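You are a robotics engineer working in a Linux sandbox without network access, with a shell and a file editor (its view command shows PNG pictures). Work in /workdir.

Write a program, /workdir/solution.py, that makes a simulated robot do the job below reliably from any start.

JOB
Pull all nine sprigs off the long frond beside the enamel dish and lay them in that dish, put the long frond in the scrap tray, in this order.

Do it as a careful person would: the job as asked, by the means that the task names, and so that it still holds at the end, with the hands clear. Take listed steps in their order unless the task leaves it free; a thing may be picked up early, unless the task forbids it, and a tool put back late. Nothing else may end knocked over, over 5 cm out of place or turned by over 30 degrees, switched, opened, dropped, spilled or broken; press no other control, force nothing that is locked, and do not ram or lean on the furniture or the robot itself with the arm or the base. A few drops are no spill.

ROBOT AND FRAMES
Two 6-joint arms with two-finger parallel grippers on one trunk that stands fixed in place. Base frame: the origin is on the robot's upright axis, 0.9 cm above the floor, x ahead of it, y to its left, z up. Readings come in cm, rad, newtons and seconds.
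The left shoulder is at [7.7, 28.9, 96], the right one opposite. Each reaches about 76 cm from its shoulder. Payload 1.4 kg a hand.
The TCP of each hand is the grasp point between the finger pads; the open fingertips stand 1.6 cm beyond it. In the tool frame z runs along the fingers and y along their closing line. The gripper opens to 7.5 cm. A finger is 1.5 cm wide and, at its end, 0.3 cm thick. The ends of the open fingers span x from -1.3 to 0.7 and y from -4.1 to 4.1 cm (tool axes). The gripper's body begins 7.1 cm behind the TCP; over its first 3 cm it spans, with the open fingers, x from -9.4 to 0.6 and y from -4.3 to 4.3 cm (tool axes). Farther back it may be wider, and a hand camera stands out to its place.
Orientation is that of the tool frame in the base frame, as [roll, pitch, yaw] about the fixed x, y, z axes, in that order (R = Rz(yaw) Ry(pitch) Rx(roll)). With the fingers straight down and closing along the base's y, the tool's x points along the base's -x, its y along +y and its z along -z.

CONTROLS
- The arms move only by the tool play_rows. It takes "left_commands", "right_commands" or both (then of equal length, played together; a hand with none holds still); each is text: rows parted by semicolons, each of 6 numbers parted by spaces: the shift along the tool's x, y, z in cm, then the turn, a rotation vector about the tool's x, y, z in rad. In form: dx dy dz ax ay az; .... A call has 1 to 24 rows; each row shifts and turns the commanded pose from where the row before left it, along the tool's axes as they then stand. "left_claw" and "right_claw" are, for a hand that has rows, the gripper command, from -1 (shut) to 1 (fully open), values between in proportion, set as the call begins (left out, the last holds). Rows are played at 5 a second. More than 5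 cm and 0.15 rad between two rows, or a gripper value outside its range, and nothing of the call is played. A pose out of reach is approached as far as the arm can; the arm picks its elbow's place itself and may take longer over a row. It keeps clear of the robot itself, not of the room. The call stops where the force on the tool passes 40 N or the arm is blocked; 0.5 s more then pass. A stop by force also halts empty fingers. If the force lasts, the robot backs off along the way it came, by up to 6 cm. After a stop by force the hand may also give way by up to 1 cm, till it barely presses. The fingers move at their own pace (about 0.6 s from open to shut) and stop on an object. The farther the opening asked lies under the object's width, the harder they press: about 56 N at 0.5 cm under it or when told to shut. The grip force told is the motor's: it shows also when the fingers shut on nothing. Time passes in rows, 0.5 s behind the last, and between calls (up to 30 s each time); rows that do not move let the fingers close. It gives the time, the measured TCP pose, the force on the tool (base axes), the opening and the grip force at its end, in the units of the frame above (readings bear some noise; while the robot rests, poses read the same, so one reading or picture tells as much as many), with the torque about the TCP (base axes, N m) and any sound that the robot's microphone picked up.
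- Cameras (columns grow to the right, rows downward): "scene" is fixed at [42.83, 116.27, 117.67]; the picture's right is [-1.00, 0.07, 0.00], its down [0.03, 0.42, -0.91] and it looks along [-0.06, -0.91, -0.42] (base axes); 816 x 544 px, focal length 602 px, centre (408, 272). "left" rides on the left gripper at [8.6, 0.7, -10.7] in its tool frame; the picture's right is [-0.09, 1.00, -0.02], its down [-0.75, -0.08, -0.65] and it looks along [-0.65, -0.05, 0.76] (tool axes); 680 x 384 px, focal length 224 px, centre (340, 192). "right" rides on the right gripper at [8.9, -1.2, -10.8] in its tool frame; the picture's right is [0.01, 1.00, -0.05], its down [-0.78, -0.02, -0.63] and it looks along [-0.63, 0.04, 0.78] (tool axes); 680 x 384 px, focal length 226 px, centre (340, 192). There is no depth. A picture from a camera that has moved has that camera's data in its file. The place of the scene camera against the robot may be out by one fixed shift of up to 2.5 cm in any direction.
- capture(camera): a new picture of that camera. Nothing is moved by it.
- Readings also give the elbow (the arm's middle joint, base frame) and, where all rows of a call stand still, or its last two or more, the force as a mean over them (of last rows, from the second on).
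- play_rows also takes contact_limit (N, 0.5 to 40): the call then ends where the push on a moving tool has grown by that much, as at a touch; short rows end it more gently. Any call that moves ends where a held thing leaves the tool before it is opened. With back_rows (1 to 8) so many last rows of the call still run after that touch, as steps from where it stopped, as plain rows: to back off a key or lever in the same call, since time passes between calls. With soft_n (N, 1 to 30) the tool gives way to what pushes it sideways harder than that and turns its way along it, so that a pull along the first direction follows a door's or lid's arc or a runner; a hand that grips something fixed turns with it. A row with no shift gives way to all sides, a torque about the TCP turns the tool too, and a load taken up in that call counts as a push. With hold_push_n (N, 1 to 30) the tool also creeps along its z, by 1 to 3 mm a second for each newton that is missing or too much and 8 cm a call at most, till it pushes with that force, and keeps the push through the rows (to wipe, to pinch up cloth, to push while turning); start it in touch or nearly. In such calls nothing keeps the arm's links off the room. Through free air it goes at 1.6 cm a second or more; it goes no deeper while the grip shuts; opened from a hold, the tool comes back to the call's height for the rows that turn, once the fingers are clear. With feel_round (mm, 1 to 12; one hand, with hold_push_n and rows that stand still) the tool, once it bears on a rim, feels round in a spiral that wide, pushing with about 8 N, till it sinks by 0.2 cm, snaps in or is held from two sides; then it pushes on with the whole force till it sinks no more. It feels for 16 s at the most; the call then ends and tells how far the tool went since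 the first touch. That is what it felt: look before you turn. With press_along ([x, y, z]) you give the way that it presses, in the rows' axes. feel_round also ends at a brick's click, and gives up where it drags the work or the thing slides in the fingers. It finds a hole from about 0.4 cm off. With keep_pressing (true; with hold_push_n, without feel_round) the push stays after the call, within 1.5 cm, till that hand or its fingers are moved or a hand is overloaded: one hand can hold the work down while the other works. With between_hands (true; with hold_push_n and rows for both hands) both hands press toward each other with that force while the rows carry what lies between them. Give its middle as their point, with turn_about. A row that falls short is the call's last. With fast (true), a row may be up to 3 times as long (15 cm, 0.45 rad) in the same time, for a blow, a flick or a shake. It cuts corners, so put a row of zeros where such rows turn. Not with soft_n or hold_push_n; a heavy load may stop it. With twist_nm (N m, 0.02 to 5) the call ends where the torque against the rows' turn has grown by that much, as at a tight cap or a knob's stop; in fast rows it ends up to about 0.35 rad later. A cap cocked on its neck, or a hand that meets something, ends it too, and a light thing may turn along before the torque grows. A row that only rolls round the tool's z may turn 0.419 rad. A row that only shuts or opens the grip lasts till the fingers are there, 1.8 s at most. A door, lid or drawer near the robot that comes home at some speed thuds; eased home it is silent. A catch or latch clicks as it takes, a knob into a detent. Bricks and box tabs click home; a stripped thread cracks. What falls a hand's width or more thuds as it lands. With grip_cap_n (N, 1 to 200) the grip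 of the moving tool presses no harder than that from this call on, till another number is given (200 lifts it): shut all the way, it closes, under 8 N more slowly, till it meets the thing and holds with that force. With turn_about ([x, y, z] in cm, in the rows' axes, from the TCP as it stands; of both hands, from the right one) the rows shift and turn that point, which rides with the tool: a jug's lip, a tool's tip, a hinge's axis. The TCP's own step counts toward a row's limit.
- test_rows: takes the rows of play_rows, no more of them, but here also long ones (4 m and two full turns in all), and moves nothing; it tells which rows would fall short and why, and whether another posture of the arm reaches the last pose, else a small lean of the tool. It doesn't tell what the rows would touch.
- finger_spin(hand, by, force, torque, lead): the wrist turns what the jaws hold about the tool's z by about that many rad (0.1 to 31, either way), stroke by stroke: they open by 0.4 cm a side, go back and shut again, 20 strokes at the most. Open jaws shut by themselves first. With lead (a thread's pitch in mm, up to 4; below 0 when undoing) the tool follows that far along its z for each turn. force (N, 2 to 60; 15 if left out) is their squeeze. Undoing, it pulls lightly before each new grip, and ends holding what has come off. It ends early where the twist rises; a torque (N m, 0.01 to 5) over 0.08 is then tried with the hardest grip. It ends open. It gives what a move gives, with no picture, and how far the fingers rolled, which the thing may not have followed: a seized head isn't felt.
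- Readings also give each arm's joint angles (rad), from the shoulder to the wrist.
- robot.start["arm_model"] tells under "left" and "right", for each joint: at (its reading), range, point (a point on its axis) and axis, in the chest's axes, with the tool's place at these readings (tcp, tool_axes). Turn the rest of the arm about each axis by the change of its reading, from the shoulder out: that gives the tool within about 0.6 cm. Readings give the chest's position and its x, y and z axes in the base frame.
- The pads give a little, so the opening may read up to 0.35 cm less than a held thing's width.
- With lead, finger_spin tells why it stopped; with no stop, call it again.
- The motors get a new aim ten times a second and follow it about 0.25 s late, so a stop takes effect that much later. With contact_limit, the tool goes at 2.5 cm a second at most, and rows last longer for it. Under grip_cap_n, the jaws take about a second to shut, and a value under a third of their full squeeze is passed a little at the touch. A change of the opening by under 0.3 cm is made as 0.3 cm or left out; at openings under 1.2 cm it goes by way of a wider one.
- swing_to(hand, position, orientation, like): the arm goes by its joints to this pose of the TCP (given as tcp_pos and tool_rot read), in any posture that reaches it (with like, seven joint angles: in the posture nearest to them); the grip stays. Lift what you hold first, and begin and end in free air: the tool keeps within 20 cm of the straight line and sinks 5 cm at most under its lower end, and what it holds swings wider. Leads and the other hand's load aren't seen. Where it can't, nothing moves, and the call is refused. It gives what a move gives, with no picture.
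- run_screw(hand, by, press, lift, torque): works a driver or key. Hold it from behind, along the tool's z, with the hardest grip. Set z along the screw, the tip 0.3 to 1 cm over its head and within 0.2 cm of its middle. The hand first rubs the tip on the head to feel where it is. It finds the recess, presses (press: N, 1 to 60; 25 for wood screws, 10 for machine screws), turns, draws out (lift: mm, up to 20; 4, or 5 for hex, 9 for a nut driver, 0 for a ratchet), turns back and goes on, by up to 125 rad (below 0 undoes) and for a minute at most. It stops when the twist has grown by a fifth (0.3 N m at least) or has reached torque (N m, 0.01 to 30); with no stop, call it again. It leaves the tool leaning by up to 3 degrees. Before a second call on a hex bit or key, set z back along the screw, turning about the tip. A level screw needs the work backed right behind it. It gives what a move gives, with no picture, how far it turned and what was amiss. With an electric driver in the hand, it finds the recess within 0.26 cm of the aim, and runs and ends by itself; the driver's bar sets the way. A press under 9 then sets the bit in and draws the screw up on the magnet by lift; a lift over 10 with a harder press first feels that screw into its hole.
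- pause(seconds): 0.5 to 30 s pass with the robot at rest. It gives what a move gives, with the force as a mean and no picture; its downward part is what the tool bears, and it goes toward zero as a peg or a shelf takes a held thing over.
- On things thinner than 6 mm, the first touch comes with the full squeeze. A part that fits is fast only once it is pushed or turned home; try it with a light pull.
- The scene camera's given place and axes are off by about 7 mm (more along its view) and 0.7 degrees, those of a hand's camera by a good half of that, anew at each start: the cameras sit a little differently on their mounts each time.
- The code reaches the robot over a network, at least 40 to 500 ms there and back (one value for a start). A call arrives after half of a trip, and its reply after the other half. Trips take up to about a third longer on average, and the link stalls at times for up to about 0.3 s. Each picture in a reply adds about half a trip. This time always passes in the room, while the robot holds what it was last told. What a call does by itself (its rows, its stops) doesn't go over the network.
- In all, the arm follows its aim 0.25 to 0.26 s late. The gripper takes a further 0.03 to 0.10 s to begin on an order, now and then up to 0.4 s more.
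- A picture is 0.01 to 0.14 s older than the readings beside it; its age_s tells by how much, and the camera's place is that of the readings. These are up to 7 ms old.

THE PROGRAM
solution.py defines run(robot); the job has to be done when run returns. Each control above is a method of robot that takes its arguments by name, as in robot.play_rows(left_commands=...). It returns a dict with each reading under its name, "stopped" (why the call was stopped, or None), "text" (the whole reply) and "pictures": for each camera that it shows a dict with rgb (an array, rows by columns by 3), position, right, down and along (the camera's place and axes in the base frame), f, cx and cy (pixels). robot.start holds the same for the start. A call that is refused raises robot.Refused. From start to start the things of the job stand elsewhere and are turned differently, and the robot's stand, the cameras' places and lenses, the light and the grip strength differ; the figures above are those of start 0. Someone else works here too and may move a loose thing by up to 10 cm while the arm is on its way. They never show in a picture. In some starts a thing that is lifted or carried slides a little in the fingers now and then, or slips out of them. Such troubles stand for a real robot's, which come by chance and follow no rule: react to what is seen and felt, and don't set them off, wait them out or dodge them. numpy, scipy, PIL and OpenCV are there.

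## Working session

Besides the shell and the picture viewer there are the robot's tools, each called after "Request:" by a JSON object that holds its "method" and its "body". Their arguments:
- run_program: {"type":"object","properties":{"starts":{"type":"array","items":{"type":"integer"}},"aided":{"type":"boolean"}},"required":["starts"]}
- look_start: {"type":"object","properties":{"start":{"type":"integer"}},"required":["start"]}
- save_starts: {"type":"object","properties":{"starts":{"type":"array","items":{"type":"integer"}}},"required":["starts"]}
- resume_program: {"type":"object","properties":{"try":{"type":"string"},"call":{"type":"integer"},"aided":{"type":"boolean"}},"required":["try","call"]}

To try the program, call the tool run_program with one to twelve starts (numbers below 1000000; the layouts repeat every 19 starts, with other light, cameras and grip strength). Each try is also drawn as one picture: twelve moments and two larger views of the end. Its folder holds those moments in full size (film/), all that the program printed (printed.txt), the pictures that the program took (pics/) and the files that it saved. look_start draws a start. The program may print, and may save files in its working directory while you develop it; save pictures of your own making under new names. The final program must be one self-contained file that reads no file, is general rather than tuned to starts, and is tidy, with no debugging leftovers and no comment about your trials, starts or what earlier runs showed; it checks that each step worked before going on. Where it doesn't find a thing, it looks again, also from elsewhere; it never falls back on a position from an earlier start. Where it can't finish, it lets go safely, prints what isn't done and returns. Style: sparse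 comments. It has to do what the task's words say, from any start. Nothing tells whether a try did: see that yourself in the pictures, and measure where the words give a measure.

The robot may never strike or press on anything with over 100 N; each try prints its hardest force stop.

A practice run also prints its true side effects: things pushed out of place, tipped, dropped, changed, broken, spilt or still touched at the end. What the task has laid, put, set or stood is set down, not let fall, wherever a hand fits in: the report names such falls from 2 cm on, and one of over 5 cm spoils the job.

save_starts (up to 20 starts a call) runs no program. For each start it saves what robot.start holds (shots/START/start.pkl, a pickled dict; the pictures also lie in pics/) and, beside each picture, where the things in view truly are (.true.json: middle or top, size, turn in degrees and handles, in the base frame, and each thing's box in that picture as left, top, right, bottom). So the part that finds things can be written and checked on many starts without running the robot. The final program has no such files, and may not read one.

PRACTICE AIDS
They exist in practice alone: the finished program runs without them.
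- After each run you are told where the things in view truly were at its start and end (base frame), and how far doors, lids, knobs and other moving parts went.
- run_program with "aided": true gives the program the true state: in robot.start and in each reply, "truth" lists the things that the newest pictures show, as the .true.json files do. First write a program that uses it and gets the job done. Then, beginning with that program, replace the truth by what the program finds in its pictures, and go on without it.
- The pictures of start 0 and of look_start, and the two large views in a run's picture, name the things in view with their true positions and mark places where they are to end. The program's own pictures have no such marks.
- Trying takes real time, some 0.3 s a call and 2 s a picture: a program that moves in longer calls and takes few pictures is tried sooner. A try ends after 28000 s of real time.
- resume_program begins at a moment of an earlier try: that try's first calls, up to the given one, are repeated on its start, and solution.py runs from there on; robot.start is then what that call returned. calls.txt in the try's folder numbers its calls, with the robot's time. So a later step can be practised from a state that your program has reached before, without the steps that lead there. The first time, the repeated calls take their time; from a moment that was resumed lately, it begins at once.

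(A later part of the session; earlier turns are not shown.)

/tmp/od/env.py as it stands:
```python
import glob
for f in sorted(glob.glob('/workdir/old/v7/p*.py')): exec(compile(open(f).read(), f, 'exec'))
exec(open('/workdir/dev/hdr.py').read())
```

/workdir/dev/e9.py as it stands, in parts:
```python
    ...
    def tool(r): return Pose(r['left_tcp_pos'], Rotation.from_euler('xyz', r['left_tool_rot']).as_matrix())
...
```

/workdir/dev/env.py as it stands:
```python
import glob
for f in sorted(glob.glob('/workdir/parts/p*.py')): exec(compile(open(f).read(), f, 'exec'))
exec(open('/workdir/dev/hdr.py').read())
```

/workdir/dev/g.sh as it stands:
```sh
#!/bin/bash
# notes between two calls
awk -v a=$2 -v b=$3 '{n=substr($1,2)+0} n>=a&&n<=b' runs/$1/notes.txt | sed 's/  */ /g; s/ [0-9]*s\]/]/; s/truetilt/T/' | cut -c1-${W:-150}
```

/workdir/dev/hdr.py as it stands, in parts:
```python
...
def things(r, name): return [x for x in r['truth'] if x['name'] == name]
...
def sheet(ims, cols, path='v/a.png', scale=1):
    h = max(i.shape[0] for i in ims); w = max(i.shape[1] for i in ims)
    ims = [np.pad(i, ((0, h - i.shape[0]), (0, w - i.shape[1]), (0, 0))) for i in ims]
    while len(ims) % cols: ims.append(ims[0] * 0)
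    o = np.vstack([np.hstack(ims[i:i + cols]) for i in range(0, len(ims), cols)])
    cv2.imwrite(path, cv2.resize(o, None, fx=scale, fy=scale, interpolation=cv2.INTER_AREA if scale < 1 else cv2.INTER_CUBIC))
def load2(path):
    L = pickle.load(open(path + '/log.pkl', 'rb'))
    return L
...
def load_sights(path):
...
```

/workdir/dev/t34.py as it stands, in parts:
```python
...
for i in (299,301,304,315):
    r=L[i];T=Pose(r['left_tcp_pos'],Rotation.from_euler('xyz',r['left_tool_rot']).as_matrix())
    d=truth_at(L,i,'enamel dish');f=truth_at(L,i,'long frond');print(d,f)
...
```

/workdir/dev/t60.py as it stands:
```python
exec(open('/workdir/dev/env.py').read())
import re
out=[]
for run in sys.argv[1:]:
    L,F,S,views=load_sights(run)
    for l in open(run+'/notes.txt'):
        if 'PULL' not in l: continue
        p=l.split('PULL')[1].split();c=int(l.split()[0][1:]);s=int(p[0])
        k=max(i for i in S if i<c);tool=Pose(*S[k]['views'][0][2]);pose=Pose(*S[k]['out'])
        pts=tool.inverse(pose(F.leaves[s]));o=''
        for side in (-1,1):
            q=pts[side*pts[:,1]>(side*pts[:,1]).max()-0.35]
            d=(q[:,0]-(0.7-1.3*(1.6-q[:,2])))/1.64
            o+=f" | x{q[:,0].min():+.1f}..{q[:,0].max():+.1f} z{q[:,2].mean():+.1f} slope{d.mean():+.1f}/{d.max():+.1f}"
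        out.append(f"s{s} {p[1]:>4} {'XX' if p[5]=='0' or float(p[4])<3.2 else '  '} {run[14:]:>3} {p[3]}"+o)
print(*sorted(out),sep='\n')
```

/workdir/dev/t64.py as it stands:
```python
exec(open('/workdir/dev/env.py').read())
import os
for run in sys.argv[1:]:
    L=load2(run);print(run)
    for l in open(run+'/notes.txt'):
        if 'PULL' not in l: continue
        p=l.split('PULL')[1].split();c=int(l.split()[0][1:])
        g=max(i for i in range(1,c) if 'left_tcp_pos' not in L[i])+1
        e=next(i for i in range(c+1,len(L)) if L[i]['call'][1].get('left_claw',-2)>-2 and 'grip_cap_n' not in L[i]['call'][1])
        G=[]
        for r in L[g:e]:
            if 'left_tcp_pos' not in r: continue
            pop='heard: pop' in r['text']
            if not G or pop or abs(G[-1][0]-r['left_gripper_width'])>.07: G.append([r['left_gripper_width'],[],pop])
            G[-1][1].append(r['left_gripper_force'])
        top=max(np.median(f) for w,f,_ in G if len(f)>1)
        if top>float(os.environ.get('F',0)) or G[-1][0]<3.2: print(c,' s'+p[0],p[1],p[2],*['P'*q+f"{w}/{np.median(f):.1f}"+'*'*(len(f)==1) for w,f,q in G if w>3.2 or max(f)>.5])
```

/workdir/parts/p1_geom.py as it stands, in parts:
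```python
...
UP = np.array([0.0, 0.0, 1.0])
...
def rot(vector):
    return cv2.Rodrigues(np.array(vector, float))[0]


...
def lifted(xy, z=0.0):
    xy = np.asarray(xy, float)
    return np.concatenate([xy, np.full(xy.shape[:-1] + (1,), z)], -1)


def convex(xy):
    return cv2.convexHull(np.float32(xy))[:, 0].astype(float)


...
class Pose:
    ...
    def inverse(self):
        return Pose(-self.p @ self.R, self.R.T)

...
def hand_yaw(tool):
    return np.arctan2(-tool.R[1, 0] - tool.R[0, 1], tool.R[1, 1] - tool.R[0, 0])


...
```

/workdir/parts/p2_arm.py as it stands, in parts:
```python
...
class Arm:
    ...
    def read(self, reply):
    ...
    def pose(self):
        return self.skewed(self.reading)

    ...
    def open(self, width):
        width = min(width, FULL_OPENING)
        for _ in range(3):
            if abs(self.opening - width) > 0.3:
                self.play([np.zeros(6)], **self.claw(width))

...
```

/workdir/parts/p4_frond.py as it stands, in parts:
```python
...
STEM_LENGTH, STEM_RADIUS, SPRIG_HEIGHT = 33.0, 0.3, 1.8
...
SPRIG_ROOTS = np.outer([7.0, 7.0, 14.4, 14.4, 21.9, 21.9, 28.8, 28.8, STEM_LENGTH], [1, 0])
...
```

Request:
{"method": "run_program", "body": {"starts": [141,143,144,145,146,149], "aided": true}}

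```text
start 141: the program ran to its end; ended at 779 s after 552 calls; force stops 0; side effects: long sprig broken; picture: runs/061_start141/film.png
truly, at the start (base frame, cm): enamel dish middle [45.7, 20.7, 76.4], turned 96.0 degrees; leafy sprig middle [57.8, -27.8, 75.8], turned 103.0 degrees; leafy sprig middle [49.2, -30.3, 75.8], turned 103.0 degrees; leafy sprig middle [55.6, -20.6, 75.8], turned 103.0 degrees; leafy sprig middle [47.6, -22.8, 75.8], turned 103.0 degrees; leafy sprig middle [53.5, -13.1, 75.8], turned 103.0 degrees; leafy sprig middle [46.6, -14.5, 75.8], turned 103.0 degrees; leafy sprig middle [51.9, -6.7, 75.8], turned 103.0 degrees; leafy sprig middle [45.5, -7.6, 75.8], turned 103.0 degrees; leafy sprig middle [47.1, -2.0, 75.8], turned 103.0 degrees; long frond middle [51.8, -21.7, 75.2], turned 103.0 degrees; scrap tray top [41.8, 57.6, 75.3], turned 81.0 degrees
truly, at the end (base frame, cm): enamel dish middle [45.9, 20.7, 76.4], turned 96.0 degrees; leafy sprig middle [48.0, 11.2, 76.2], turned 96.0 degrees; leafy sprig middle [41.0, 15.0, 76.2], turned 55.0 degrees; leafy sprig middle [49.2, 19.5, 76.3], turned 76.0 degrees; leafy sprig middle [42.0, 20.6, 76.2], turned 87.0 degrees; leafy sprig middle [46.7, 25.0, 76.2], turned 146.0 degrees; leafy sprig middle [51.2, 26.1, 76.4], turned 39.0 degrees; leafy sprig middle [39.9, 26.0, 76.2], turned 102.0 degrees; leafy sprig middle [47.8, 31.0, 76.2], turned 120.0 degrees; leafy sprig middle [40.0, 31.2, 76.2], turned 147.0 degrees; long frond middle [42.8, 57.5, 75.6], turned -98.0 degrees; scrap tray top [41.6, 57.8, 75.3], turned 81.0 degrees; scrap tray middle [41.6, 57.8, 76.7], turned 81.0 degrees; moringa sprig middle [61.4, 66.8, 76.3], turned 94.0 degrees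; moringa sprig middle [62.3, 68.9, 77.4], turned 94.0 degrees; moringa sprig middle [66.5, 64.7, 77.7], turned 94.0 degrees

start 143: the program ran to its end; ended at 718 s after 506 calls; force stops 0; side effects: long sprig broken; picture: runs/061_start143/film.png
truly, at the start (base frame, cm): enamel dish middle [41.2, 12.8, 77.0], turned 95.0 degrees; leafy sprig middle [42.0, -35.4, 76.4], turned 86.0 degrees; leafy sprig middle [33.0, -35.2, 76.4], turned 86.0 degrees; leafy sprig middle [42.0, -27.8, 76.4], turned 86.0 degrees; leafy sprig middle [33.7, -27.5, 76.4], turned 86.0 degrees; leafy sprig middle [42.2, -20.0, 76.4], turned 86.0 degrees; leafy sprig middle [35.1, -19.3, 76.4], turned 86.0 degrees; leafy sprig middle [42.5, -13.4, 76.4], turned 86.0 degrees; leafy sprig middle [36.1, -12.4, 76.4], turned 86.0 degrees; leafy sprig middle [39.2, -7.5, 76.4], turned 86.0 degrees; long frond middle [38.1, -27.7, 75.8], turned 86.0 degrees; scrap tray top [36.0, 49.0, 75.9], turned 95.0 degrees; steel bowl middle [68.7, 22.3, 82.0], turned 92.0 degrees; scrap tray middle [36.0, 49.0, 77.2], turned 95.0 degrees
truly, at the end (base frame, cm): enamel dish middle [41.2, 12.8, 77.0], turned 95.0 degrees; leafy sprig middle [46.7, 5.9, 76.8], turned 147.0 degrees; leafy sprig middle [36.5, 9.1, 76.8], turned 64.0 degrees; leafy sprig middle [43.4, 12.1, 77.0], turned 68.0 degrees; leafy sprig middle [45.9, 17.8, 76.8], turned 18.0 degrees; leafy sprig middle [36.2, 15.4, 76.8], turned 155.0 degrees; leafy sprig middle [40.9, 20.6, 76.8], turned 36.0 degrees; leafy sprig middle [39.8, 2.5, 76.8], turned 125.0 degrees; leafy sprig middle [46.1, 23.9, 76.8], turned 26.0 degrees; leafy sprig middle [35.9, 22.4, 76.8], turned 145.0 degrees; long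 frond middle [36.6, 49.3, 76.2], turned -84.0 degrees; scrap tray top [36.0, 49.2, 75.9], turned 95.0 degrees; scrap tray middle [36.0, 49.2, 77.2], turned 95.0 degrees; moringa sprig middle [56.1, 59.6, 76.8], turned 92.0 degrees; moringa sprig middle [57.0, 61.8, 77.9], turned 92.0 degrees; moringa sprig middle [61.0, 57.4, 78.3], turned 92.0 degrees

start 144: the program ran to its end; ended at 820 s after 548 calls; force stops 0; side effects: long sprig broken; long sprig broken; long sprig broken; long frond was let fall 2 cm into its place; picture: runs/061_start144/film.png
truly, at the start (base frame, cm): enamel dish middle [51.4, 29.6, 76.5], turned 93.0 degrees; leafy sprig middle [61.7, -18.7, 75.9], turned 110.0 degrees; leafy sprig middle [53.4, -22.2, 75.9], turned 110.0 degrees; leafy sprig middle [58.6, -11.8, 75.9], turned 110.0 degrees; leafy sprig middle [51.0, -15.0, 75.9], turned 110.0 degrees; leafy sprig middle [55.6, -4.7, 75.9], turned 110.0 degrees; leafy sprig middle [48.9, -6.9, 75.9], turned 110.0 degrees; leafy sprig middle [53.3, 1.5, 75.9], turned 110.0 degrees; leafy sprig middle [47.0, -0.2, 75.9], turned 110.0 degrees; leafy sprig middle [47.9, 5.6, 75.9], turned 110.0 degrees; long frond middle [55.0, -13.4, 75.3], turned 110.0 degrees; scrap tray top [53.1, 65.9, 75.4], turned 92.0 degrees
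truly, at the end (base frame, cm): enamel dish middle [51.5, 29.6, 76.5], turned 93.0 degrees; leafy sprig middle [54.5, 39.4, 78.1], turned 35.0 degrees; leafy sprig middle [46.5, 25.2, 76.3], turned 63.0 degrees; leafy sprig middle [55.8, 26.8, 76.6], turned 161.0 degrees; leafy sprig middle [50.2, 29.6, 76.6], turned 114.0 degrees; leafy sprig middle [55.2, 33.7, 76.3], turned 81.0 degrees; leafy sprig middle [46.0, 34.5, 76.3], turned 73.0 degrees; leafy sprig middle [50.8, 36.3, 76.3], turned 171.0 degrees; leafy sprig middle [54.9, 40.4, 76.3], turned 139.0 degrees; leafy sprig middle [46.1, 39.3, 76.3], turned 133.0 degrees; long frond middle [53.4, 66.0, 75.7], turned -88.0 degrees; scrap tray top [53.0, 66.0, 75.4], turned 92.0 degrees; scrap tray middle [53.0, 66.0, 76.8], turned 92.0 degrees; moringa sprig middle [66.7, 75.6, 76.3], turned 96.0 degrees; moringa sprig middle [67.5, 77.8, 77.4], turned 96.0 degrees; moringa sprig middle [71.8, 73.8, 77.8], turned 96.0 degrees

start 145: the program ran to its end; ended at 736 s after 539 calls; force stops 0; side effects: long sprig on the floor; picture: runs/061_start145/film.png
truly, at the start (base frame, cm): enamel dish middle [50.2, 8.8, 76.6], turned 90.0 degrees; leafy sprig middle [59.7, -36.3, 76.1], turned 109.0 degrees; leafy sprig middle [51.4, -39.6, 76.1], turned 109.0 degrees; leafy sprig middle [56.8, -29.3, 76.1], turned 109.0 degrees; leafy sprig middle [49.1, -32.3, 76.1], turned 109.0 degrees; leafy sprig middle [54.0, -22.1, 76.1], turned 109.0 degrees; leafy sprig middle [47.2, -24.2, 76.1], turned 109.0 degrees; leafy sprig middle [51.7, -15.9, 76.1], turned 109.0 degrees; leafy sprig middle [45.4, -17.4, 76.1], turned 109.0 degrees; leafy sprig middle [46.4, -11.7, 76.1], turned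 109.0 degrees; long frond middle [53.2, -30.8, 75.4], turned 109.0 degrees; scrap tray top [54.3, 44.5, 75.5], turned 98.0 degrees
truly, at the end (base frame, cm): enamel dish middle [50.1, 8.8, 76.6], turned 90.0 degrees; leafy sprig middle [53.5, 2.6, 76.5], turned -170.0 degrees; leafy sprig middle [44.7, 9.0, 76.5], turned 45.0 degrees; leafy sprig middle [51.8, 8.9, 76.5], turned 11.0 degrees; leafy sprig middle [56.8, 13.8, 76.5], turned -5.0 degrees; leafy sprig middle [49.0, 14.9, 76.6], turned 62.0 degrees; leafy sprig middle [47.7, 3.0, 76.5], turned 129.0 degrees; leafy sprig middle [54.4, 18.4, 76.5], turned -2.0 degrees; leafy sprig middle [45.9, 18.8, 76.5], turned 145.0 degrees; long frond middle [54.1, 44.6, 75.8], turned -81.0 degrees; scrap tray top [54.0, 44.5, 75.5], turned 98.0 degrees; scrap tray middle [54.0, 44.5, 76.9], turned 98.0 degrees; moringa sprig middle [65.7, 58.7, 76.5], turned 95.0 degrees; moringa sprig middle [66.5, 60.9, 77.6], turned 95.0 degrees; moringa sprig middle [70.7, 56.7, 78.0], turned 95.0 degrees; moringa sprig middle [68.7, 63.7, 78.3], turned 95.0 degrees

start 146: the program ran to its end; ended at 675 s after 534 calls; force stops 0; side effects: none; picture: runs/061_start146/film.png
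truly, at the start (base frame, cm): enamel dish middle [41.7, 14.6, 76.4], turned 98.0 degrees; leafy sprig middle [43.4, -33.2, 75.8], turned 62.0 degrees; leafy sprig middle [35.3, -29.3, 75.8], turned 62.0 degrees; leafy sprig middle [46.6, -26.3, 75.8], turned 62.0 degrees; leafy sprig middle [39.1, -22.7, 75.8], turned 62.0 degrees; leafy sprig middle [49.9, -19.3, 75.8], turned 62.0 degrees; leafy sprig middle [43.8, -15.8, 75.8], turned 62.0 degrees; leafy sprig middle [53.0, -13.4, 75.8], turned 62.0 degrees; leafy sprig middle [47.6, -9.9, 75.8], turned 62.0 degrees; leafy sprig middle [52.4, -6.7, 75.8], turned 62.0 degrees; long frond middle [43.0, -24.6, 75.2], turned 62.0 degrees; scrap tray top [40.2, 57.1, 75.3], turned 82.0 degrees; steel bowl middle [69.6, 28.5, 81.4], turned 81.0 degrees
truly, at the end (base frame, cm): enamel dish middle [41.7, 14.6, 76.4], turned 98.0 degrees; leafy sprig middle [47.0, 10.9, 76.2], turned -22.0 degrees; leafy sprig middle [36.5, 11.8, 76.2], turned 67.0 degrees; leafy sprig middle [41.6, 16.2, 77.0], turned 133.0 degrees; leafy sprig middle [45.8, 17.8, 76.2], turned 18.0 degrees; leafy sprig middle [35.2, 18.4, 76.2], turned -179.0 degrees; leafy sprig middle [41.7, 22.8, 76.2], turned 43.0 degrees; leafy sprig middle [42.8, 6.5, 76.2], turned 105.0 degrees; leafy sprig middle [45.7, 25.1, 76.2], turned 19.0 degrees; leafy sprig middle [35.8, 23.8, 76.2], turned 145.0 degrees; long frond middle [41.6, 57.1, 75.6], turned -96.0 degrees; scrap tray top [39.9, 57.3, 75.3], turned 82.0 degrees; scrap tray middle [39.9, 57.3, 76.6], turned 82.0 degrees; moringa sprig middle [57.2, 65.4, 76.2], turned 94.0 degrees; moringa sprig middle [58.0, 67.6, 77.3], turned 94.0 degrees; moringa sprig middle [62.2, 63.4, 77.7], turned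 94.0 degrees

start 149: the program ran to its end; ended at 558 s after 389 calls; force stops 0; side effects: long sprig broken; long sprig broken; picture: runs/061_start149/film.png
truly, at the start (base frame, cm): enamel dish middle [42.7, 22.9, 75.5], turned 84.0 degrees; leafy sprig middle [49.9, -26.5, 74.9], turned 91.0 degrees; leafy sprig middle [41.0, -27.1, 74.9], turned 91.0 degrees; leafy sprig middle [49.3, -18.9, 74.9], turned 91.0 degrees; leafy sprig middle [41.1, -19.4, 74.9], turned 91.0 degrees; leafy sprig middle [48.8, -11.2, 74.9], turned 91.0 degrees; leafy sprig middle [41.7, -11.1, 74.9], turned 91.0 degrees; leafy sprig middle [48.6, -4.6, 74.9], turned 91.0 degrees; leafy sprig middle [42.1, -4.1, 74.9], turned 91.0 degrees; leafy sprig middle [44.8, 1.0, 74.9], turned 91.0 degrees; long frond middle [45.4, -19.2, 74.3], turned 91.0 degrees; scrap tray top [36.5, 60.6, 74.4], turned 109.0 degrees
truly, at the end (base frame, cm): enamel dish middle [43.8, 23.0, 75.5], turned 83.0 degrees; leafy sprig middle [52.0, -23.1, 74.9], turned 100.0 degrees; leafy sprig middle [43.2, -25.1, 74.9], turned 100.0 degrees; leafy sprig middle [38.5, 21.1, 75.5], turned 162.0 degrees; leafy sprig middle [43.8, 24.3, 75.3], turned -27.0 degrees; leafy sprig middle [39.3, 26.8, 75.3], turned 175.0 degrees; leafy sprig middle [49.4, 24.5, 75.3], turned 23.0 degrees; leafy sprig middle [43.8, 29.4, 75.5], turned 133.0 degrees; leafy sprig middle [48.2, 31.4, 75.3], turned 23.0 degrees; leafy sprig middle [40.9, 33.4, 75.3], turned 133.0 degrees; long frond middle [46.4, -16.6, 74.3], turned 100.0 degrees; large steel basin middle [79.7, -1.2, 81.4], turned 156.0 degrees
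Not done: not all sprigs are in the dish, and the frond isn't in the scrap tray (the hands can't meet at the next sprig).
```

```bash
cd /workdir; F=3.2 python3 dev/t64.py runs/061_* | cut -c1-200
```

```text
runs/061_start141
167  s6 -70 4.7 4.13/1.4 3.93/0.9 3.55/3.3 P3.55/3.5
430  s1 -105 5.2 4.82/0.7 4.62/1.5 P4.6/0.9 4.36/0.9 4.04/3.3
502  s0 -75 5.1 4.71/0.6 4.45/1.4 P4.46/0.8 4.2/0.2 3.9/0.0 3.6/0.1 3.3/0.1
runs/061_start143
170  s6 -70 4.6 4.19/0.9 3.93/1.3 P3.93/0.1 3.63/0.1 3.33/0.0
runs/061_start144
124  s7 -120 4.6 4.22/1.2 3.88/3.5 P3.88/3.6
354  s3 -110 4.8 4.42/1.5 4.08/3.3 P4.06/3.0
runs/061_start145
92  s8 175 4.6 4.22/1.2 3.87/3.3 P3.87/3.2
195  s6 -70 4.5 4.13/1.7 P4.1/0.1 3.81/0.1 3.5/0.0
239  s5 69 4.6 4.1/2.5 P4.05/0.1 3.74/0.1 3.46/0.1
runs/061_start146
81  s8 175 4.4 3.85/3.7 P3.85/3.8
124  s7 -115 4.9 4.39/1.2 4.06/4.3 P4.06/3.7
183  s6 -70 4.6 4.09/1.8 P4.06/0.1 3.76/0.1 3.46/0.1
267  s4 -75 5.3 4.72/1.2 4.38/3.8 P4.38/3.6
478  s0 109 4.9 4.42/1.2 4.09/4.0 P4.09/4.0
runs/061_start149
```

```bash
cd /workdir; for r in runs/061_*; do echo $r; grep -E "SETBACK|FAILED|FORCE|ATTACHED|STRAY|snap|thud|crack" $r/notes.txt | sed 's/  */ /g; s/ [0-9]*s\]/]/' | cut -c1-110 | head -14; done
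```

```text
runs/061_start141
[242] HEARD play_rows heard: snap
[503] SETBACK no sprig came away in the fingers
runs/061_start143
[171] SETBACK no sprig came away in the fingers
[253] SETBACK the dish was moved
runs/061_start144
runs/061_start145
[175] HEARD play_rows heard: pop, thud
[196] SETBACK no sprig came away in the fingers
[219] HEARD play_rows heard: pop, thud
[240] SETBACK no sprig came away in the fingers
runs/061_start146
[163] HEARD play_rows heard: pop, thud
[184] SETBACK no sprig came away in the fingers
runs/061_start149
[299] HEARD play_rows heard: snap
[355] SETBACK the hands can't meet at the next sprig
[357] SETBACK the hands can't meet at the next sprig
[359] SETBACK the hands can't meet at the next sprig
[361] SETBACK the hands can't meet at the next sprig
[363] SETBACK the hands can't meet at the next sprig
[365] SETBACK the hands can't meet at the next sprig
[365] FAILED the hands can't meet at the next sprig
```

```bash
cd /workdir; F=0 python3 dev/t64.py runs/061_start149 runs/061_start144 runs/061_start143 | cut -c1-120; echo; F=0 python3 dev/t64.py runs/060_* runs/061_* | grep -E " s6 | s4 | s0 -| s5 69" | cut -c1-120 | sort -k2,2; W=130 bash dev/g.sh 061_start149 280 357 | grep -v line_up
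```

```text
runs/061_start149
86  s8 175 4.5 3.9/2.2* 4.12/1.8 P4.08/1.8
136  s7 -115 4.9 4.5/1.1 4.24/0.7 3.9/3.0 P3.9/2.3
173  s6 -70 4.6 4.08/1.6 P4.08/1.5
211  s5 -110 4.5 4.1/1.7 P4.1/1.2
262  s4 -75 5.3 4.73/1.1 4.48/1.1 4.07/3.2* 4.26/1.8 P4.26/1.8
298  s3 -110 4.8 P4.2/2.2 P4.35/1.2
337  s2 -69 5.1 4.69/1.5 P4.64/1.4
runs/061_start144
80  s8 -10 4.3 3.92/1.8 P3.94/2.0
124  s7 -120 4.6 4.22/1.2 3.88/3.5 P3.88/3.6
170  s6 -70 4.5 4.12/1.1 3.88/0.7 3.64/1.8 P3.64/1.7
220  s5 -110 4.5 4.12/1.2 3.86/1.0 3.54/3.1 P3.52/2.9
266  s4 -80 5.3 4.92/0.6 4.64/1.6 P4.64/1.3
354  s3 -110 4.8 4.42/1.5 4.08/3.3 P4.06/3.0
389  s2 -69 5.0 4.5/2.2 P4.48/1.8
437  s1 -105 5.1 4.7/0.9 4.42/0.9 4.18/0.7 3.88/3.0 P3.88/2.9
485  s0 -74 5.0 4.6/1.4 4.24/3.0 P4.22/1.5
runs/061_start143
82  s8 175 4.7 4.32/0.8 4.06/2.1 P4.06/2.2
117  s7 -115 4.9 4.39/1.8 P4.36/1.6
170  s6 -70 4.6 4.19/0.9 3.93/1.3 P3.93/0.1 3.63/0.1 3.33/0.0
201  s5 -110 4.6 4.22/1.1 3.89/3.1 P3.89/3.0
244  s4 -70 5.2 4.95/0.6 4.69/1.1 4.42/2.3 P4.42/2.2
290  s3 -110 4.8 4.42/1.9 P4.42/1.3
373  s2 -69 5.1 4.69/1.5 P4.69/1.1
403  s1 -98 5.2 P4.65/1.9
448  s0 120 5.0 4.62/0.9 4.26/2.2 P4.26/2.2

485  s0 -74 5.0 4.6/1.4 4.24/3.0 P4.22/1.5
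502  s0 -75 5.1 4.71/0.6 4.45/1.4 P4.46/0.8 4.2/0.2 3.9/0.0 3.6/0.1 3.3/0.1
244  s4 -70 5.2 4.95/0.6 4.69/1.1 4.42/2.3 P4.42/2.2
252  s4 -70 5.3 P4.67/1.8* 4.97/0.6 4.69/1.2 4.36/3.0 P4.36/2.9
257  s4 -70 5.1 5.0/0.7 4.73/0.9 4.45/1.6 P4.45/1.9
262  s4 -75 5.3 4.73/1.1 4.48/1.1 4.07/3.2* 4.26/1.8 P4.26/1.8
265  s4 111 5.2 5.06/0.8 4.79/0.9 4.54/2.8 P4.51/2.5
266  s4 -80 5.3 4.92/0.6 4.64/1.6 P4.64/1.3
267  s4 -75 5.3 4.72/1.2 4.38/3.8 P4.38/3.6
271  s4 -70 5.1 4.99/0.4 4.7/1.2 P4.68/0.6 4.44/1.9
272  s4 -75 5.3 4.86/0.6 4.66/1.3 4.29/2.4 P4.29/2.2
287  s4 -70 5.3 5.2/0.1 4.91/0.5 4.64/1.6 P4.65/0.2 4.32/0.1 4.0/0.1 3.71/0.0 3.41/0.1
292  s4 105 5.2 5.17/0.1 4.9/0.7 4.62/1.9 P4.62/1.8
300  s4 -70 5.2 5.12/0.1
368  s4 -70 5.2 5.12/0.1
447  s4 -70 5.2 5.05/0.6 4.79/0.9 4.52/2.0 P4.52/1.9
239  s5 69 4.6 4.1/2.5 P4.05/0.1 3.74/0.1 3.46/0.1
167  s6 -70 4.7 4.13/1.4 3.93/0.9 3.55/3.3 P3.55/3.5
169  s6 -70 4.5 4.39/0.5 4.11/1.5 P4.11/1.1
170  s6 -70 4.5 4.12/1.1 3.88/0.7 3.64/1.8 P3.64/1.7
170  s6 -70 4.6 4.19/0.9 3.93/1.3 P3.93/0.1 3.63/0.1 3.33/0.0
173  s6 -70 4.6 4.08/1.6 P4.08/1.5
175  s6 -70 4.6 4.56/0.4 4.26/0.8 3.99/2.2 P4.01/2.4
176  s6 -65 4.7 4.59/0.0 4.32/0.8 4.06/2.4 P4.06/2.2
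180  s6 -65 4.6 4.42/0.5 4.15/0.9 3.89/2.8 P3.89/2.6
183  s6 -70 4.6 4.09/1.8 P4.06/0.1 3.76/0.1 3.46/0.1
190  s6 -70 4.6 4.51/0.1 4.22/0.9 3.96/2.4 P3.96/2.7
192  s6 -65 4.6 4.53/0.4 4.26/0.9 4.0/2.4 P4.0/2.5
195  s6 -70 4.5 4.13/1.7 P4.1/0.1 3.81/0.1 3.5/0.0
[280] sight 0.92 x [-0.48 1.01 0.55] [-0.1 0.1 0.4] ERR [-1.47 -1.3 0.09] yaw -2.8 T 1 tilt [-0.1 -0.4]
[280] plan 3 1.39
[280] MEET left [3] cost 0.0 at [-7.5 4.5 4.47] 102.74 tips [16.52 3.33 -0.56] -110.0 [-0.25 0. ] w 4.75 7.15
[285] sight 0.93 x [-0.15 -1.62 -0.57] [-0.4 -0.6 -0.3] ERR [ 0.15 -0.61 0.1 ] yaw -2.3 T 1 tilt [ 1. -0.9]
[288] sight 0.94 x [ 0.12 -0.15 -0.15] [-0.1 -0.3 0.2] ERR [ 0.22 -0.47 0.02] yaw -2.1 T 1 tilt [ 1.3 -1. ]
[294] sight 0.91 x [-0.03 0.14 -0.02] [ 0.3 -0.2 0.2] ERR [ 0.03 -0.55 0.05] yaw -1.9 T 1 tilt [ 1.5 -0.7]
[295] HEARD play_rows heard: pop
[295] SHORT stopped in row 1 (left hand): the held thing left the tool; the commanded pose is now the measured one
[298] PULL 3 -110 4.8 4.2 4.2 0 1
[299] HEARD play_rows heard: snap
[300] HEARD play_rows heard: pop
[300] == lay
[303] LAY [-1.69 1.01 0.57] -110.42 -0.97
[310] release [0.24 0.11 0.27] 4.35
[314] == pluck
[316] sight 0.9 x [0.4 1.45 0.24] [0.1 3.6 1. ] ERR [-1.65 -1. 0.71] yaw -1.7 T 7 tilt [-3.7 -0.3]
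[316] plan 2 2.46
[316] MEET left [2] cost 0.17 at [-9. 0. 3.4] 102.74 tips [16.48 -3.81 -1.2 ] -68.92 [-0.24 -0.15] w 5.05 7.28
[322] sight 0.96 x [ 0.08 -1.38 -0.25] [ 0.5 2.6 -1.6] ERR [ 0.06 -0.15 0.03] yaw -2.6 T 3 tilt [-2.3 -0.2]
[324] sight 0.97 x [ 0.07 -0.07 -0.02] [-0.8 0.5 -0.1] ERR [ 0.13 -0.07 -0.13] yaw -2.7 T 3 tilt [-2.8 -0.9]
[326] sight 0.97 x [ 0. 0.02 -0.09] [-0.1 0.1 0. ] ERR [ 0.13 -0.11 -0.14] yaw -2.7 T 3 tilt [-3. -0.3]
[329] sight 0.96 x [-0.03 0.05 0.02] [ 0.4 -0. -0. ] ERR [ 0.08 -0.16 -0.18] yaw -2.7 T 3 tilt [-3. 0.]
[330] SHORT stopped in row 1 (left hand): the held thing left the tool; the commanded pose is now the measured one
[334] HEARD play_rows heard: pop
[337] PULL 2 -69 5.1 4.65 4.64 1 1
[339] == lay
[342] LAY [-3.53 4.69 0.58] 89.61 -0.97
[349] release [0.21 0.15 0.22] 4.64
[353] == pluck
[355] sight 0.86 x [-0.6 1.39 0.46] [-0.5 -0.4 1.1] ERR [-1.43 -1.48 0.1 ] yaw -2.4 T 1 tilt [ 0.4 -0.7]
[355] plan 1 None
[355] SETBACK the hands can't meet at the next sprig
[355] == pluck
[357] sight 0.88 x [0.16 0.07 0.16] [ 0.2 0.2 -0.3] ERR [-1.45 -1.31 0.23] yaw -2.7 T 1 tilt [ 0.3 -0.5]
[357] plan 1 None
[357] SETBACK the hands can't meet at the next sprig
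[357] == pluck
```

```bash
cd /workdir; cat > dev/t66.py <<'E'
exec(open('/workdir/dev/env.py').read())
import os
for run in sys.argv[1:]:
    L=load2(run);o=[];prev=None;first=False
    for i,r in enumerate(L):
        if i==0 or 'left_tcp_pos' not in r: continue
        k=r['call'][1]
        if 'left_claw' not in k: continue
        ask=(k['left_claw']+1)*3.75
        if k.get('grip_cap_n')==200 and 'left_tcp_pos' in L[i-1] and 'left_tcp_pos' in L[i-3] and 'left_tcp_pos' in L[i-2]:
            w0=L[i-1]['left_gripper_width'];f0=np.median([x['left_gripper_force'] for x in L[i-3:i]])
            A=[x for x in L[i:i+4] if 'left_tcp_pos' in x]
            if f0>=float(os.environ.get('F',.85)): o.append(f"{f0:.1f}:{w0-ask:.2f}/{prev-ask:.2f}>{w0-A[0]['left_gripper_width']:.2f},{w0-A[-1]['left_gripper_width']:.2f}={np.median([x['left_gripper_force'] for x in A]):.1f} {r['t']-L[i-1]['t']-(L[i-1]['t']-L[i-2]['t']):.1f}s"+'!'*bool(r['stopped']))
        prev=ask
    print(run[5:],*o,sep=' | ')
E
python3 dev/t66.py runs/060_* runs/061_*
```

```text
060_start141 | 0.9:0.20/0.29>0.26,0.24=2.3 0.3s! | 0.9:0.20/0.27>0.26,0.26=2.3 0.2s!
060_start142 | 0.9:0.20/0.27>0.28,0.28=1.6 0.2s! | 0.9:0.20/0.19>0.27,0.27=1.3 0.1s! | 1.1:0.20/0.27>0.24,0.24=3.0 0.2s! | 1.3:0.20/0.23>0.24,0.24=2.1 0.2s!
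060_start143 | 1.1:0.20/0.27>0.26,0.26=2.2 0.0s | 1.0:0.20/0.30>0.23,0.23=2.2 0.3s! | 1.3:0.20/0.30>0.23,0.23=2.8 0.0s!
060_start147 | 1.1:0.20/0.29>0.26,0.26=2.0 0.3s | 1.2:0.20/0.29>0.26,0.26=2.8 0.2s! | 1.0:0.20/0.29>0.24,0.24=2.7 0.3s! | 1.1:0.20/0.27>0.26,0.24=3.0 0.2s! | 1.1:0.20/0.26>0.27,0.27=2.1 0.2s! | 1.0:0.20/0.26>0.27,0.27=2.2 0.0s
060_start148 | 1.2:0.20/0.27>0.27,0.25=2.5 0.1s! | 0.9:0.20/0.27>0.25,0.25=2.8 0.1s! | 0.9:0.20/0.28>0.27,0.27=2.6 0.2s! | 1.3:0.20/0.27>0.28,0.28=2.0 0.1s!
060_start150 | 1.1:0.20/0.30>0.23,0.23=3.0 0.2s | 1.3:0.20/0.28>0.23,0.23=3.4 0.2s! | 1.0:0.20/0.23>0.28,0.28=1.6 0.2s! | 1.3:0.20/0.28>0.25,0.25=3.0 0.3s!
061_start141 | 1.2:0.24/0.24>0.27,0.27=2.9 0.2s! | 1.3:0.24/0.37>0.20,0.26=0.9 0.1s! | 0.9:0.24/0.26>0.32,0.32=3.3 0.1s! | 1.2:0.24/0.28>0.33,0.33=3.0 0.1s! | 1.2:0.24/0.23>0.20,0.23=0.7 0.1s!
061_start143 | 0.9:0.24/0.26>0.26,0.26=1.3 0.1s! | 1.0:0.24/0.23>0.33,0.33=3.1 0.1s! | 1.3:0.24/0.26>0.27,0.27=2.3 0.3s! | 0.9:0.24/0.22>0.36,0.33=2.2 0.1s!
061_start144 | 1.0:0.24/0.26>0.34,0.34=3.5 0.1s! | 1.1:0.24/0.24>0.24,0.20=0.7 0.1s! | 1.3:0.24/0.27>0.26,0.24=1.0 0.3s! | 1.2:0.24/0.24>0.34,0.34=3.1 0.2s! | 1.3:0.24/0.22>0.32,0.32=3.3 0.1s! | 1.0:0.24/0.24>0.26,0.24=0.7 0.4s! | 0.9:0.24/0.25>0.34,0.34=3.0 0.1s!
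061_start145 | 1.1:0.24/0.26>0.35,0.35=3.2 0.1s | 1.2:0.24/0.20>0.37,0.36=2.4 0.0s
061_start146 | 1.3:0.24/0.37>0.33,0.33=4.3 0.1s! | 1.1:0.24/0.42>0.34,0.34=3.5 0.2s! | 1.2:0.24/0.25>0.35,0.35=3.0 0.1s | 1.0:0.24/0.27>0.33,0.33=4.0 0.4s!
061_start149 | 1.2:0.24/0.26>0.26,0.24=0.7 0.2s! | 0.9:0.24/0.24>0.36,0.36=3.0 0.2s | 1.1:0.24/0.39>0.25,0.23=1.1 0.1s! | 1.2:0.24/0.23>0.43,0.24=2.0 0.2s!
```

```bash
cd /workdir; F=0 python3 dev/t66.py runs/060_* runs/05[5-9]* | tr '|' '\n' | grep ':' | sed 's/^ *//' | awk -F'[:/>,= ]' '{k=$2"/"$3; m=($4>0.1)?"moved":"stuck"; c[k" "m]++} END{for(k in c) print k, c[k]}' | sort | tr '\n' ';'; python3 - <<'E'
exec(open('/workdir/dev/env.py').read())
L=load2('runs/060_start143')
for i in list(range(243,250))+list(range(311,314))+list(range(599,602))+list(range(560,568)):
    r=L[i]
    if 'left_tcp_pos' in r: print(i, round((r['call'][1].get('left_claw',-1)+1)*3.75,3), r['left_gripper_width'], r['left_gripper_force'],[l for l in r['text'].splitlines() if not l.startswith(('left_','right_','chest','t:'))][:2] if 'left_claw' in r['call'][1] else '')
E
```

```text
0.20/0.00 stuck 48;0.20/0.12 moved 1;0.20/0.14 moved 1;0.20/0.14 stuck 2;0.20/0.15 moved 2;0.20/0.16 moved 4;0.20/0.17 moved 6;0.20/0.18 moved 8;0.20/0.18 stuck 2;0.20/0.19 moved 9;0.20/0.20 moved 4;0.20/0.21 moved 4;0.20/0.22 moved 6;0.20/0.23 moved 7;0.20/0.24 moved 1;0.20/0.25 moved 2;0.20/0.26 moved 4;0.20/0.27 moved 13;0.20/0.28 moved 8;0.20/0.29 moved 14;0.20/0.30 moved 25;0.20/0.31 moved 3;0.20/0.32 moved 2;1.67/1.67 moved 1;244 0.0 7.49 0.0 
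245 0.0 7.49 0.2 
246 0.0 7.49 0.1 
248 5.099 5.12 0.1 ["left joints allow a turn about the tool's z of: [3.142, -1.047]"]
249 0.0 5.12 0.0 
312 0.0 7.49 0.1 
313 0.0 7.49 0.2 
599 0.0 7.49 0.2 
600 0.0 7.49 0.1 
601 0.0 7.49 0.1 
560 5.089 5.12 0.6 ["left joints allow a turn about the tool's z of: [0.698, -1.396]"]
561 0.0 5.12 0.1 
562 0.0 5.12 0.1 
563 0.0 5.12 0.1 
564 4.92 4.82 0.5 ["left joints allow a turn about the tool's z of: [0.698, -1.396]"]
565 0.0 4.82 0.2 
566 0.0 4.82 0.7 
567 0.0 4.82 0.5 Traceback (most recent call last):
  File "/workdir/dev/t66.py", line 4, in <module>
    L=load2(run);o=[];prev=None;first=False
  File "<string>", line 26, in load2
FileNotFoundError: [Errno 2] No such file or directory: 'runs/055_start148/log.pkl'
```

```bash
cd /workdir; cat > dev/t67.py <<'E'
exec(open('/workdir/dev/env.py').read())
import os
out=[]
for run in sys.argv[1:]:
    L=load2(run)
    sizes=[tuple(t['size'][:2]) for t in things(L[0],'leafy sprig')]
    def T(i,s):
        for t in things(L[i],'leafy sprig') if L[i].get('truth') else []:
            if tuple(t['size'][:2])==sizes[s]: return t
    for l in open(run+'/notes.txt'):
        if 'PULL' not in l: continue
        p=l.split('PULL')[1].split();c=int(l.split()[0][1:]);s=int(p[0])
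        k=max(i for i in range(1,c) if 'left_tcp_pos' not in L[i])
        pop=next((i for i in range(k,c+1) if 'heard: pop' in L[i]['text']),None)
        if not pop or pop==k+1: continue
        a,b,z=T(pop-1,s),T(pop+1,s),T(k,s)
        if not(a and b and z): continue
        R=Rotation.from_euler('xyz',L[pop-1]['left_tool_rot']).as_matrix();Y=rot(hand_yaw(Pose(R=R))*UP)
        dh=np.subtract(L[pop+1]['left_tcp_pos'],L[pop-1]['left_tcp_pos'])
        d=(np.subtract(b['centre'],a['centre'])-dh)@Y;d0=np.subtract(a['centre'],z['centre'])@Y
        f=[np.median([L[i]['left_gripper_force'] for i in r]) for r in (range(pop-3,pop),range(pop,pop+3))]
        if os.environ.get('S') and p[0] not in os.environ['S']: continue
        out.append(f"s{s} {p[1]:>4} {run[5:8]}_{run[14:]} f{f[0]:.1f}>{f[1]:.1f} close{d0.round(1)} {a['tilt']-z['tilt']} {a['yaw']-z['yaw']:.0f} pop{d.round(1)} tilt {b['tilt']} yaw {b['yaw']-a['yaw']:.0f}")
print(*[' '.join(o.split()) for o in sorted(out)],sep='\n')
E
S=46 python3 dev/t67.py runs/060_* runs/061_*
```

```text
s4 -70 060_141 f1.7>1.9 close[-0.2 0.1 1.1] 3 1 pop[-0.8 -0.1 0.1] tilt 4 yaw 1
s4 -70 060_142 f1.7>1.8 close[ 0.1 -0. 0. ] 0 0 pop[0.1 0. 0. ] tilt 1 yaw 0
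s4 -70 060_143 f1.7>2.1 close[-0. -0.1 -0.1] 0 0 pop[ 0.1 0. -0. ] tilt 2 yaw 0
s4 -70 060_147 f1.4>0.9 close[-0. -0.1 0. ] 0 0 pop[ 0. 0.1 -0. ] tilt 1 yaw 0
s4 -70 061_143 f2.3>2.4 close[-0. -0.1 0. ] 0 -1 pop[ 0.1 0.1 -0.1] tilt 2 yaw 0
s4 -75 061_145 f2.4>2.1 close[-0.1 -0.1 0. ] 0 0 pop[ 0. 0.1 -0.1] tilt 2 yaw 0
s4 -75 061_146 f3.9>4.1 close[ 0.8 -0. 1.8] 2 -2 pop[-0.1 0.1 -0. ] tilt 4 yaw 0
s4 -75 061_149 f1.6>1.6 close[-0.2 0.5 1.2] 2 1 pop[-0.3 -0.1 0.1] tilt 4 yaw 0
s4 -80 061_144 f1.6>1.2 close[-0. -0.1 0. ] -1 0 pop[ 0. -0. -0.] tilt 1 yaw 1
s4 105 060_150 f2.0>2.1 close[-0.1 -0.2 1. ] 2 1 pop[ 0.4 -0. -0. ] tilt 5 yaw 1
s4 111 060_148 f2.8>2.6 close[-0.1 0.1 0. ] 0 0 pop[-0.1 0. -0.1] tilt 2 yaw 0
s6 -65 060_143 f2.5>2.1 close[0. 0. 0.] 0 0 pop[ 0. 0. -0.1] tilt 1 yaw 0
s6 -65 060_147 f2.9>2.6 close[ 0. 0. -0.1] 0 0 pop[ 0.1 0.1 -0.1] tilt 1 yaw 0
s6 -65 060_150 f2.5>2.5 close[ 1. -0.1 1.1] 1 -1 pop[ 0.2 0.1 -0. ] tilt 4 yaw 1
s6 -70 060_141 f2.4>2.7 close[-0.3 0.2 1.4] 3 1 pop[-0.3 -0.1 -0. ] tilt 5 yaw 0
s6 -70 060_142 f1.5>1.3 close[0. 0. 0.] 0 0 pop[ 0.1 0.1 -0.1] tilt 1 yaw 1
s6 -70 060_148 f2.2>2.1 close[ 0.1 -0.1 0. ] 1 0 pop[0.1 0. 0. ] tilt 1 yaw 0
s6 -70 061_141 f3.3>3.6 close[-0. 0.1 1.1] 1 1 pop[-0.2 -0.1 0. ] tilt 4 yaw 0
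s6 -70 061_143 f1.5>0.1 close[ 0. 0. -0.1] -1 0 pop[-1.7 -0.9 -5.8] tilt 0 yaw 27
s6 -70 061_144 f1.9>1.8 close[0. 0. 0.] 0 0 pop[ 0.1 0.1 -0.1] tilt 1 yaw 0
s6 -70 061_145 f1.8>0.1 close[-0.1 0.2 1.1] 2 1 pop[-1.6 -0.8 -5.8] tilt 0 yaw 24
s6 -70 061_146 f1.9>0.1 close[-0.2 0.3 0.9] 1 1 pop[-2.2 -0.1 -6.2] tilt 0 yaw 8
s6 -70 061_149 f1.7>1.5 close[ 0. 0. -0.1] 0 0 pop[-0. -0. 0.] tilt 0 yaw 0
```

```bash
cd /workdir; S=05 python3 dev/t67.py runs/061_* | grep -E "s5 69|s0 -7"; S=28 python3 dev/t67.py runs/061_* | grep -E "s2 -|s8 -"; python3 dev/t60.py runs/061_* | grep -E "^s6|^s5   69|^s0  -7|^s8  -"; W=140 bash dev/g.sh 061_start145 196 260 | grep -v " sight" | head -30; grep -E "gather|strays|STRAY" runs/061_start145/notes.txt
```

```text
s0 -74 061_144 f3.0>1.7 close[0. 0. 0.] 0 0 pop[ 0.2 -0.2 -1.2] tilt 9 yaw -9
s0 -75 061_141 f1.5>0.7 close[0. 0. 0.] 0 0 pop[ 0.2 -0. -1.7] tilt 3 yaw -10
s5 69 061_145 f2.5>0.1 close[-0. 0.1 -0.1] 0 0 pop[ 6.3 -5. -80.1] tilt 90 yaw -21
s2 -68 061_145 f1.4>1.0 close[0. 0. 0.] 0 0 pop[-0. 0. -0.] tilt 2 yaw 1
s2 -69 061_141 f1.4>1.1 close[ 0. 0. -0.1] 1 0 pop[ 0. -0. -0.] tilt 0 yaw 0
s2 -69 061_143 f1.5>1.1 close[0. 0.1 0. ] 0 0 pop[-0. -0.1 -0.1] tilt 2 yaw 0
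s2 -69 061_144 f2.2>1.5 close[-0.1 0.1 -0.1] 0 0 pop[0.1 0. 0. ] tilt 0 yaw 0
s2 -69 061_146 f2.3>2.0 close[-0.2 0.4 0. ] 0 1 pop[-0. -0. -0.] tilt 1 yaw 0
s2 -69 061_149 f1.6>1.9 close[0. 0. 0.] 0 1 pop[ 0.1 0. -0. ] tilt 3 yaw 0
s8 -10 061_144 f2.0>2.0 close[ 0. -0.1 0. ] 0 0 pop[-0.1 -0.1 -0.1] tilt 1 yaw 0
s0  -74    144 4.24 | x-0.5..+0.8 z-0.5 slope+1.3/+2.0 | x-5.0..-1.6 z-0.0 slope-1.8/+1.1
s0  -75 XX 141 4.47 | x-0.8..+0.9 z-0.7 slope+1.4/+2.2 | x-5.4..+0.9 z-0.1 slope-1.0/+2.4
s5   69 XX 145 4.1 | x-5.1..+0.7 z-0.1 slope-0.9/+2.5 | x-1.2..+0.8 z-0.7 slope+1.2/+1.9
s6  -70    141 4.13 | x-1.0..+0.7 z-1.0 slope+1.5/+2.2 | x+0.0..+0.7 z-0.9 slope+1.8/+2.0
s6  -70    144 3.64 | x-0.7..+0.0 z-1.0 slope+1.4/+1.8 | x+0.3..+1.0 z-0.9 slope+1.9/+2.2
s6  -70    149 4.08 | x-1.0..+0.7 z-1.0 slope+1.5/+2.3 | x+0.0..+0.7 z-1.0 slope+1.8/+2.0
s6  -70 XX 143 3.93 | x-1.0..+0.7 z-1.0 slope+1.5/+2.2 | x-0.0..+0.7 z-0.9 slope+1.8/+2.0
s6  -70 XX 145 4.13 | x-0.7..+1.0 z-0.9 slope+1.5/+2.3 | x+0.3..+1.0 z-0.8 slope+1.8/+1.9
s6  -70 XX 146 4.09 | x-0.8..+0.7 z-0.9 slope+1.4/+2.1 | x+0.2..+1.0 z-0.9 slope+1.8/+2.1
s8  -10    144 3.94 | x-0.6..+0.7 z-0.7 slope+1.2/+1.7 | x-2.3..+0.8 z-0.8 slope+1.4/+2.4
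[196] SETBACK no sprig came away in the fingers
[198] == pluck
[201] plan 5 6.92
[201] MEET left [5] cost 0.27 at [-18. 12. 3.37] 142.48 tips [24.29 3.2 -1.23] 68.92 [-0.24 0.15] w 4.59 5.9
[209] line_up 3.6 [ 1.04 0.03 -0.57] [0. 0.1 0.5]
[214] line_up 0.0 [0.08 0.03 0.07] [-0.3 0.3 -0.1]
[215] SHORT stopped in row 1 (left hand): the held thing left the tool; the commanded pose is now the measured one
[219] HEARD play_rows heard: pop, thud
[239] PULL 5 69 4.6 4.1 2.54 1 1
[240] SETBACK no sprig came away in the fingers
[242] == pluck
[245] plan 4 4.19
[245] MEET left [4] cost 0.12 at [1.5 4.5 3.38] 106.48 tips [24.47 -3.71 -1.22] -75.0 [-0.25 0. ] w 5.28 7.22
[251] line_up 3.6 [-0.72 0.48 -0.73] [-0.1 0.9 0.5]
[256] line_up 0.0 [-0.05 -0.06 0.04] [ 0.3 -0.3 -0.3]
[257] SHORT stopped in row 1 (left hand): the held thing left the tool; the commanded pose is now the measured one
[496 670s] == gather
[498 672s]    strays? 0.0 0.0 False
[498 672s]    strays? 0.0 0.0 False
[498 672s]    strays? 0.0 0.0 False
```

```bash
cd /workdir; cat > dev/t68.py <<'E'
exec(open('/workdir/dev/env.py').read())
ims=[]
for spec in sys.argv[1:]:
    run,s=spec.split(':');run='runs/'+run.replace('_','_start');s=int(s)
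    L,F,S,views=load_sights(run)
    l=[l for l in open(run+'/notes.txt') if f'PULL {s} ' in l][-1];c=int(l.split()[0][1:])
    k=max(i for i in S if i<c);tool=Pose(*S[k]['views'][0][2]);pose=Pose(*S[k]['out'])
    q=tool.inverse(pose(np.vstack([F.leaves[s],lifted(SPRIG_ROOTS[s],STEM_RADIUS)])))
    im=np.full((330,380,3),255,np.uint8);K=28
    P=lambda a:np.int32(np.c_[190+K*a[:,0],100+K*a[:,1]]);Z=lambda a:np.int32(np.c_[190+K*a[:,0],265+K*a[:,-1]])
    for p,z,y in zip(P(q),Z(q),q[:,1]):
        col=(0,0,255) if y>q[:,1].max()-.35 else (255,0,0) if y<q[:,1].min()+.35 else (90,180,90)
        cv2.circle(im,tuple(map(int,p)),1,col,-1)
        if col[1]: cv2.circle(im,tuple(map(int,z)),0,col,-1)
    for z,y in zip(Z(q),q[:,1]):
        col=(0,0,255) if y>q[:,1].max()-.35 else (255,0,0) if y<q[:,1].min()+.35 else None
        if col: cv2.circle(im,tuple(map(int,z)),1,col,-1)
    cv2.polylines(im,[P(convex(q[:,:2]))],True,(0,0,0));cv2.circle(im,tuple(map(int,P(q)[-1])),4,(0,0,0));cv2.circle(im,tuple(map(int,Z(q)[-1])),4,(0,0,0))
    for y in (q[:,1].min()-.1,q[:,1].max()+.1): cv2.polylines(im,[P(np.array([[-2,y],[.7,y]]))],False,(0,0,0),3)
    cv2.polylines(im,[Z(np.array([[.7,-2],[.7,1.6],[.7-1.3*3.6,-2]]))],False,(0,0,0))
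    cv2.putText(im,spec,(5,15),0,.5,(0,0,0));ims.append(im)
sheet(ims,4,scale=1)
E
python3 dev/t68.py 061_145:6 060_141:4 061_141:0 061_145:5 061_141:2 060_142:0 060_141:7 060_141:1
```

```text
(no output)
```

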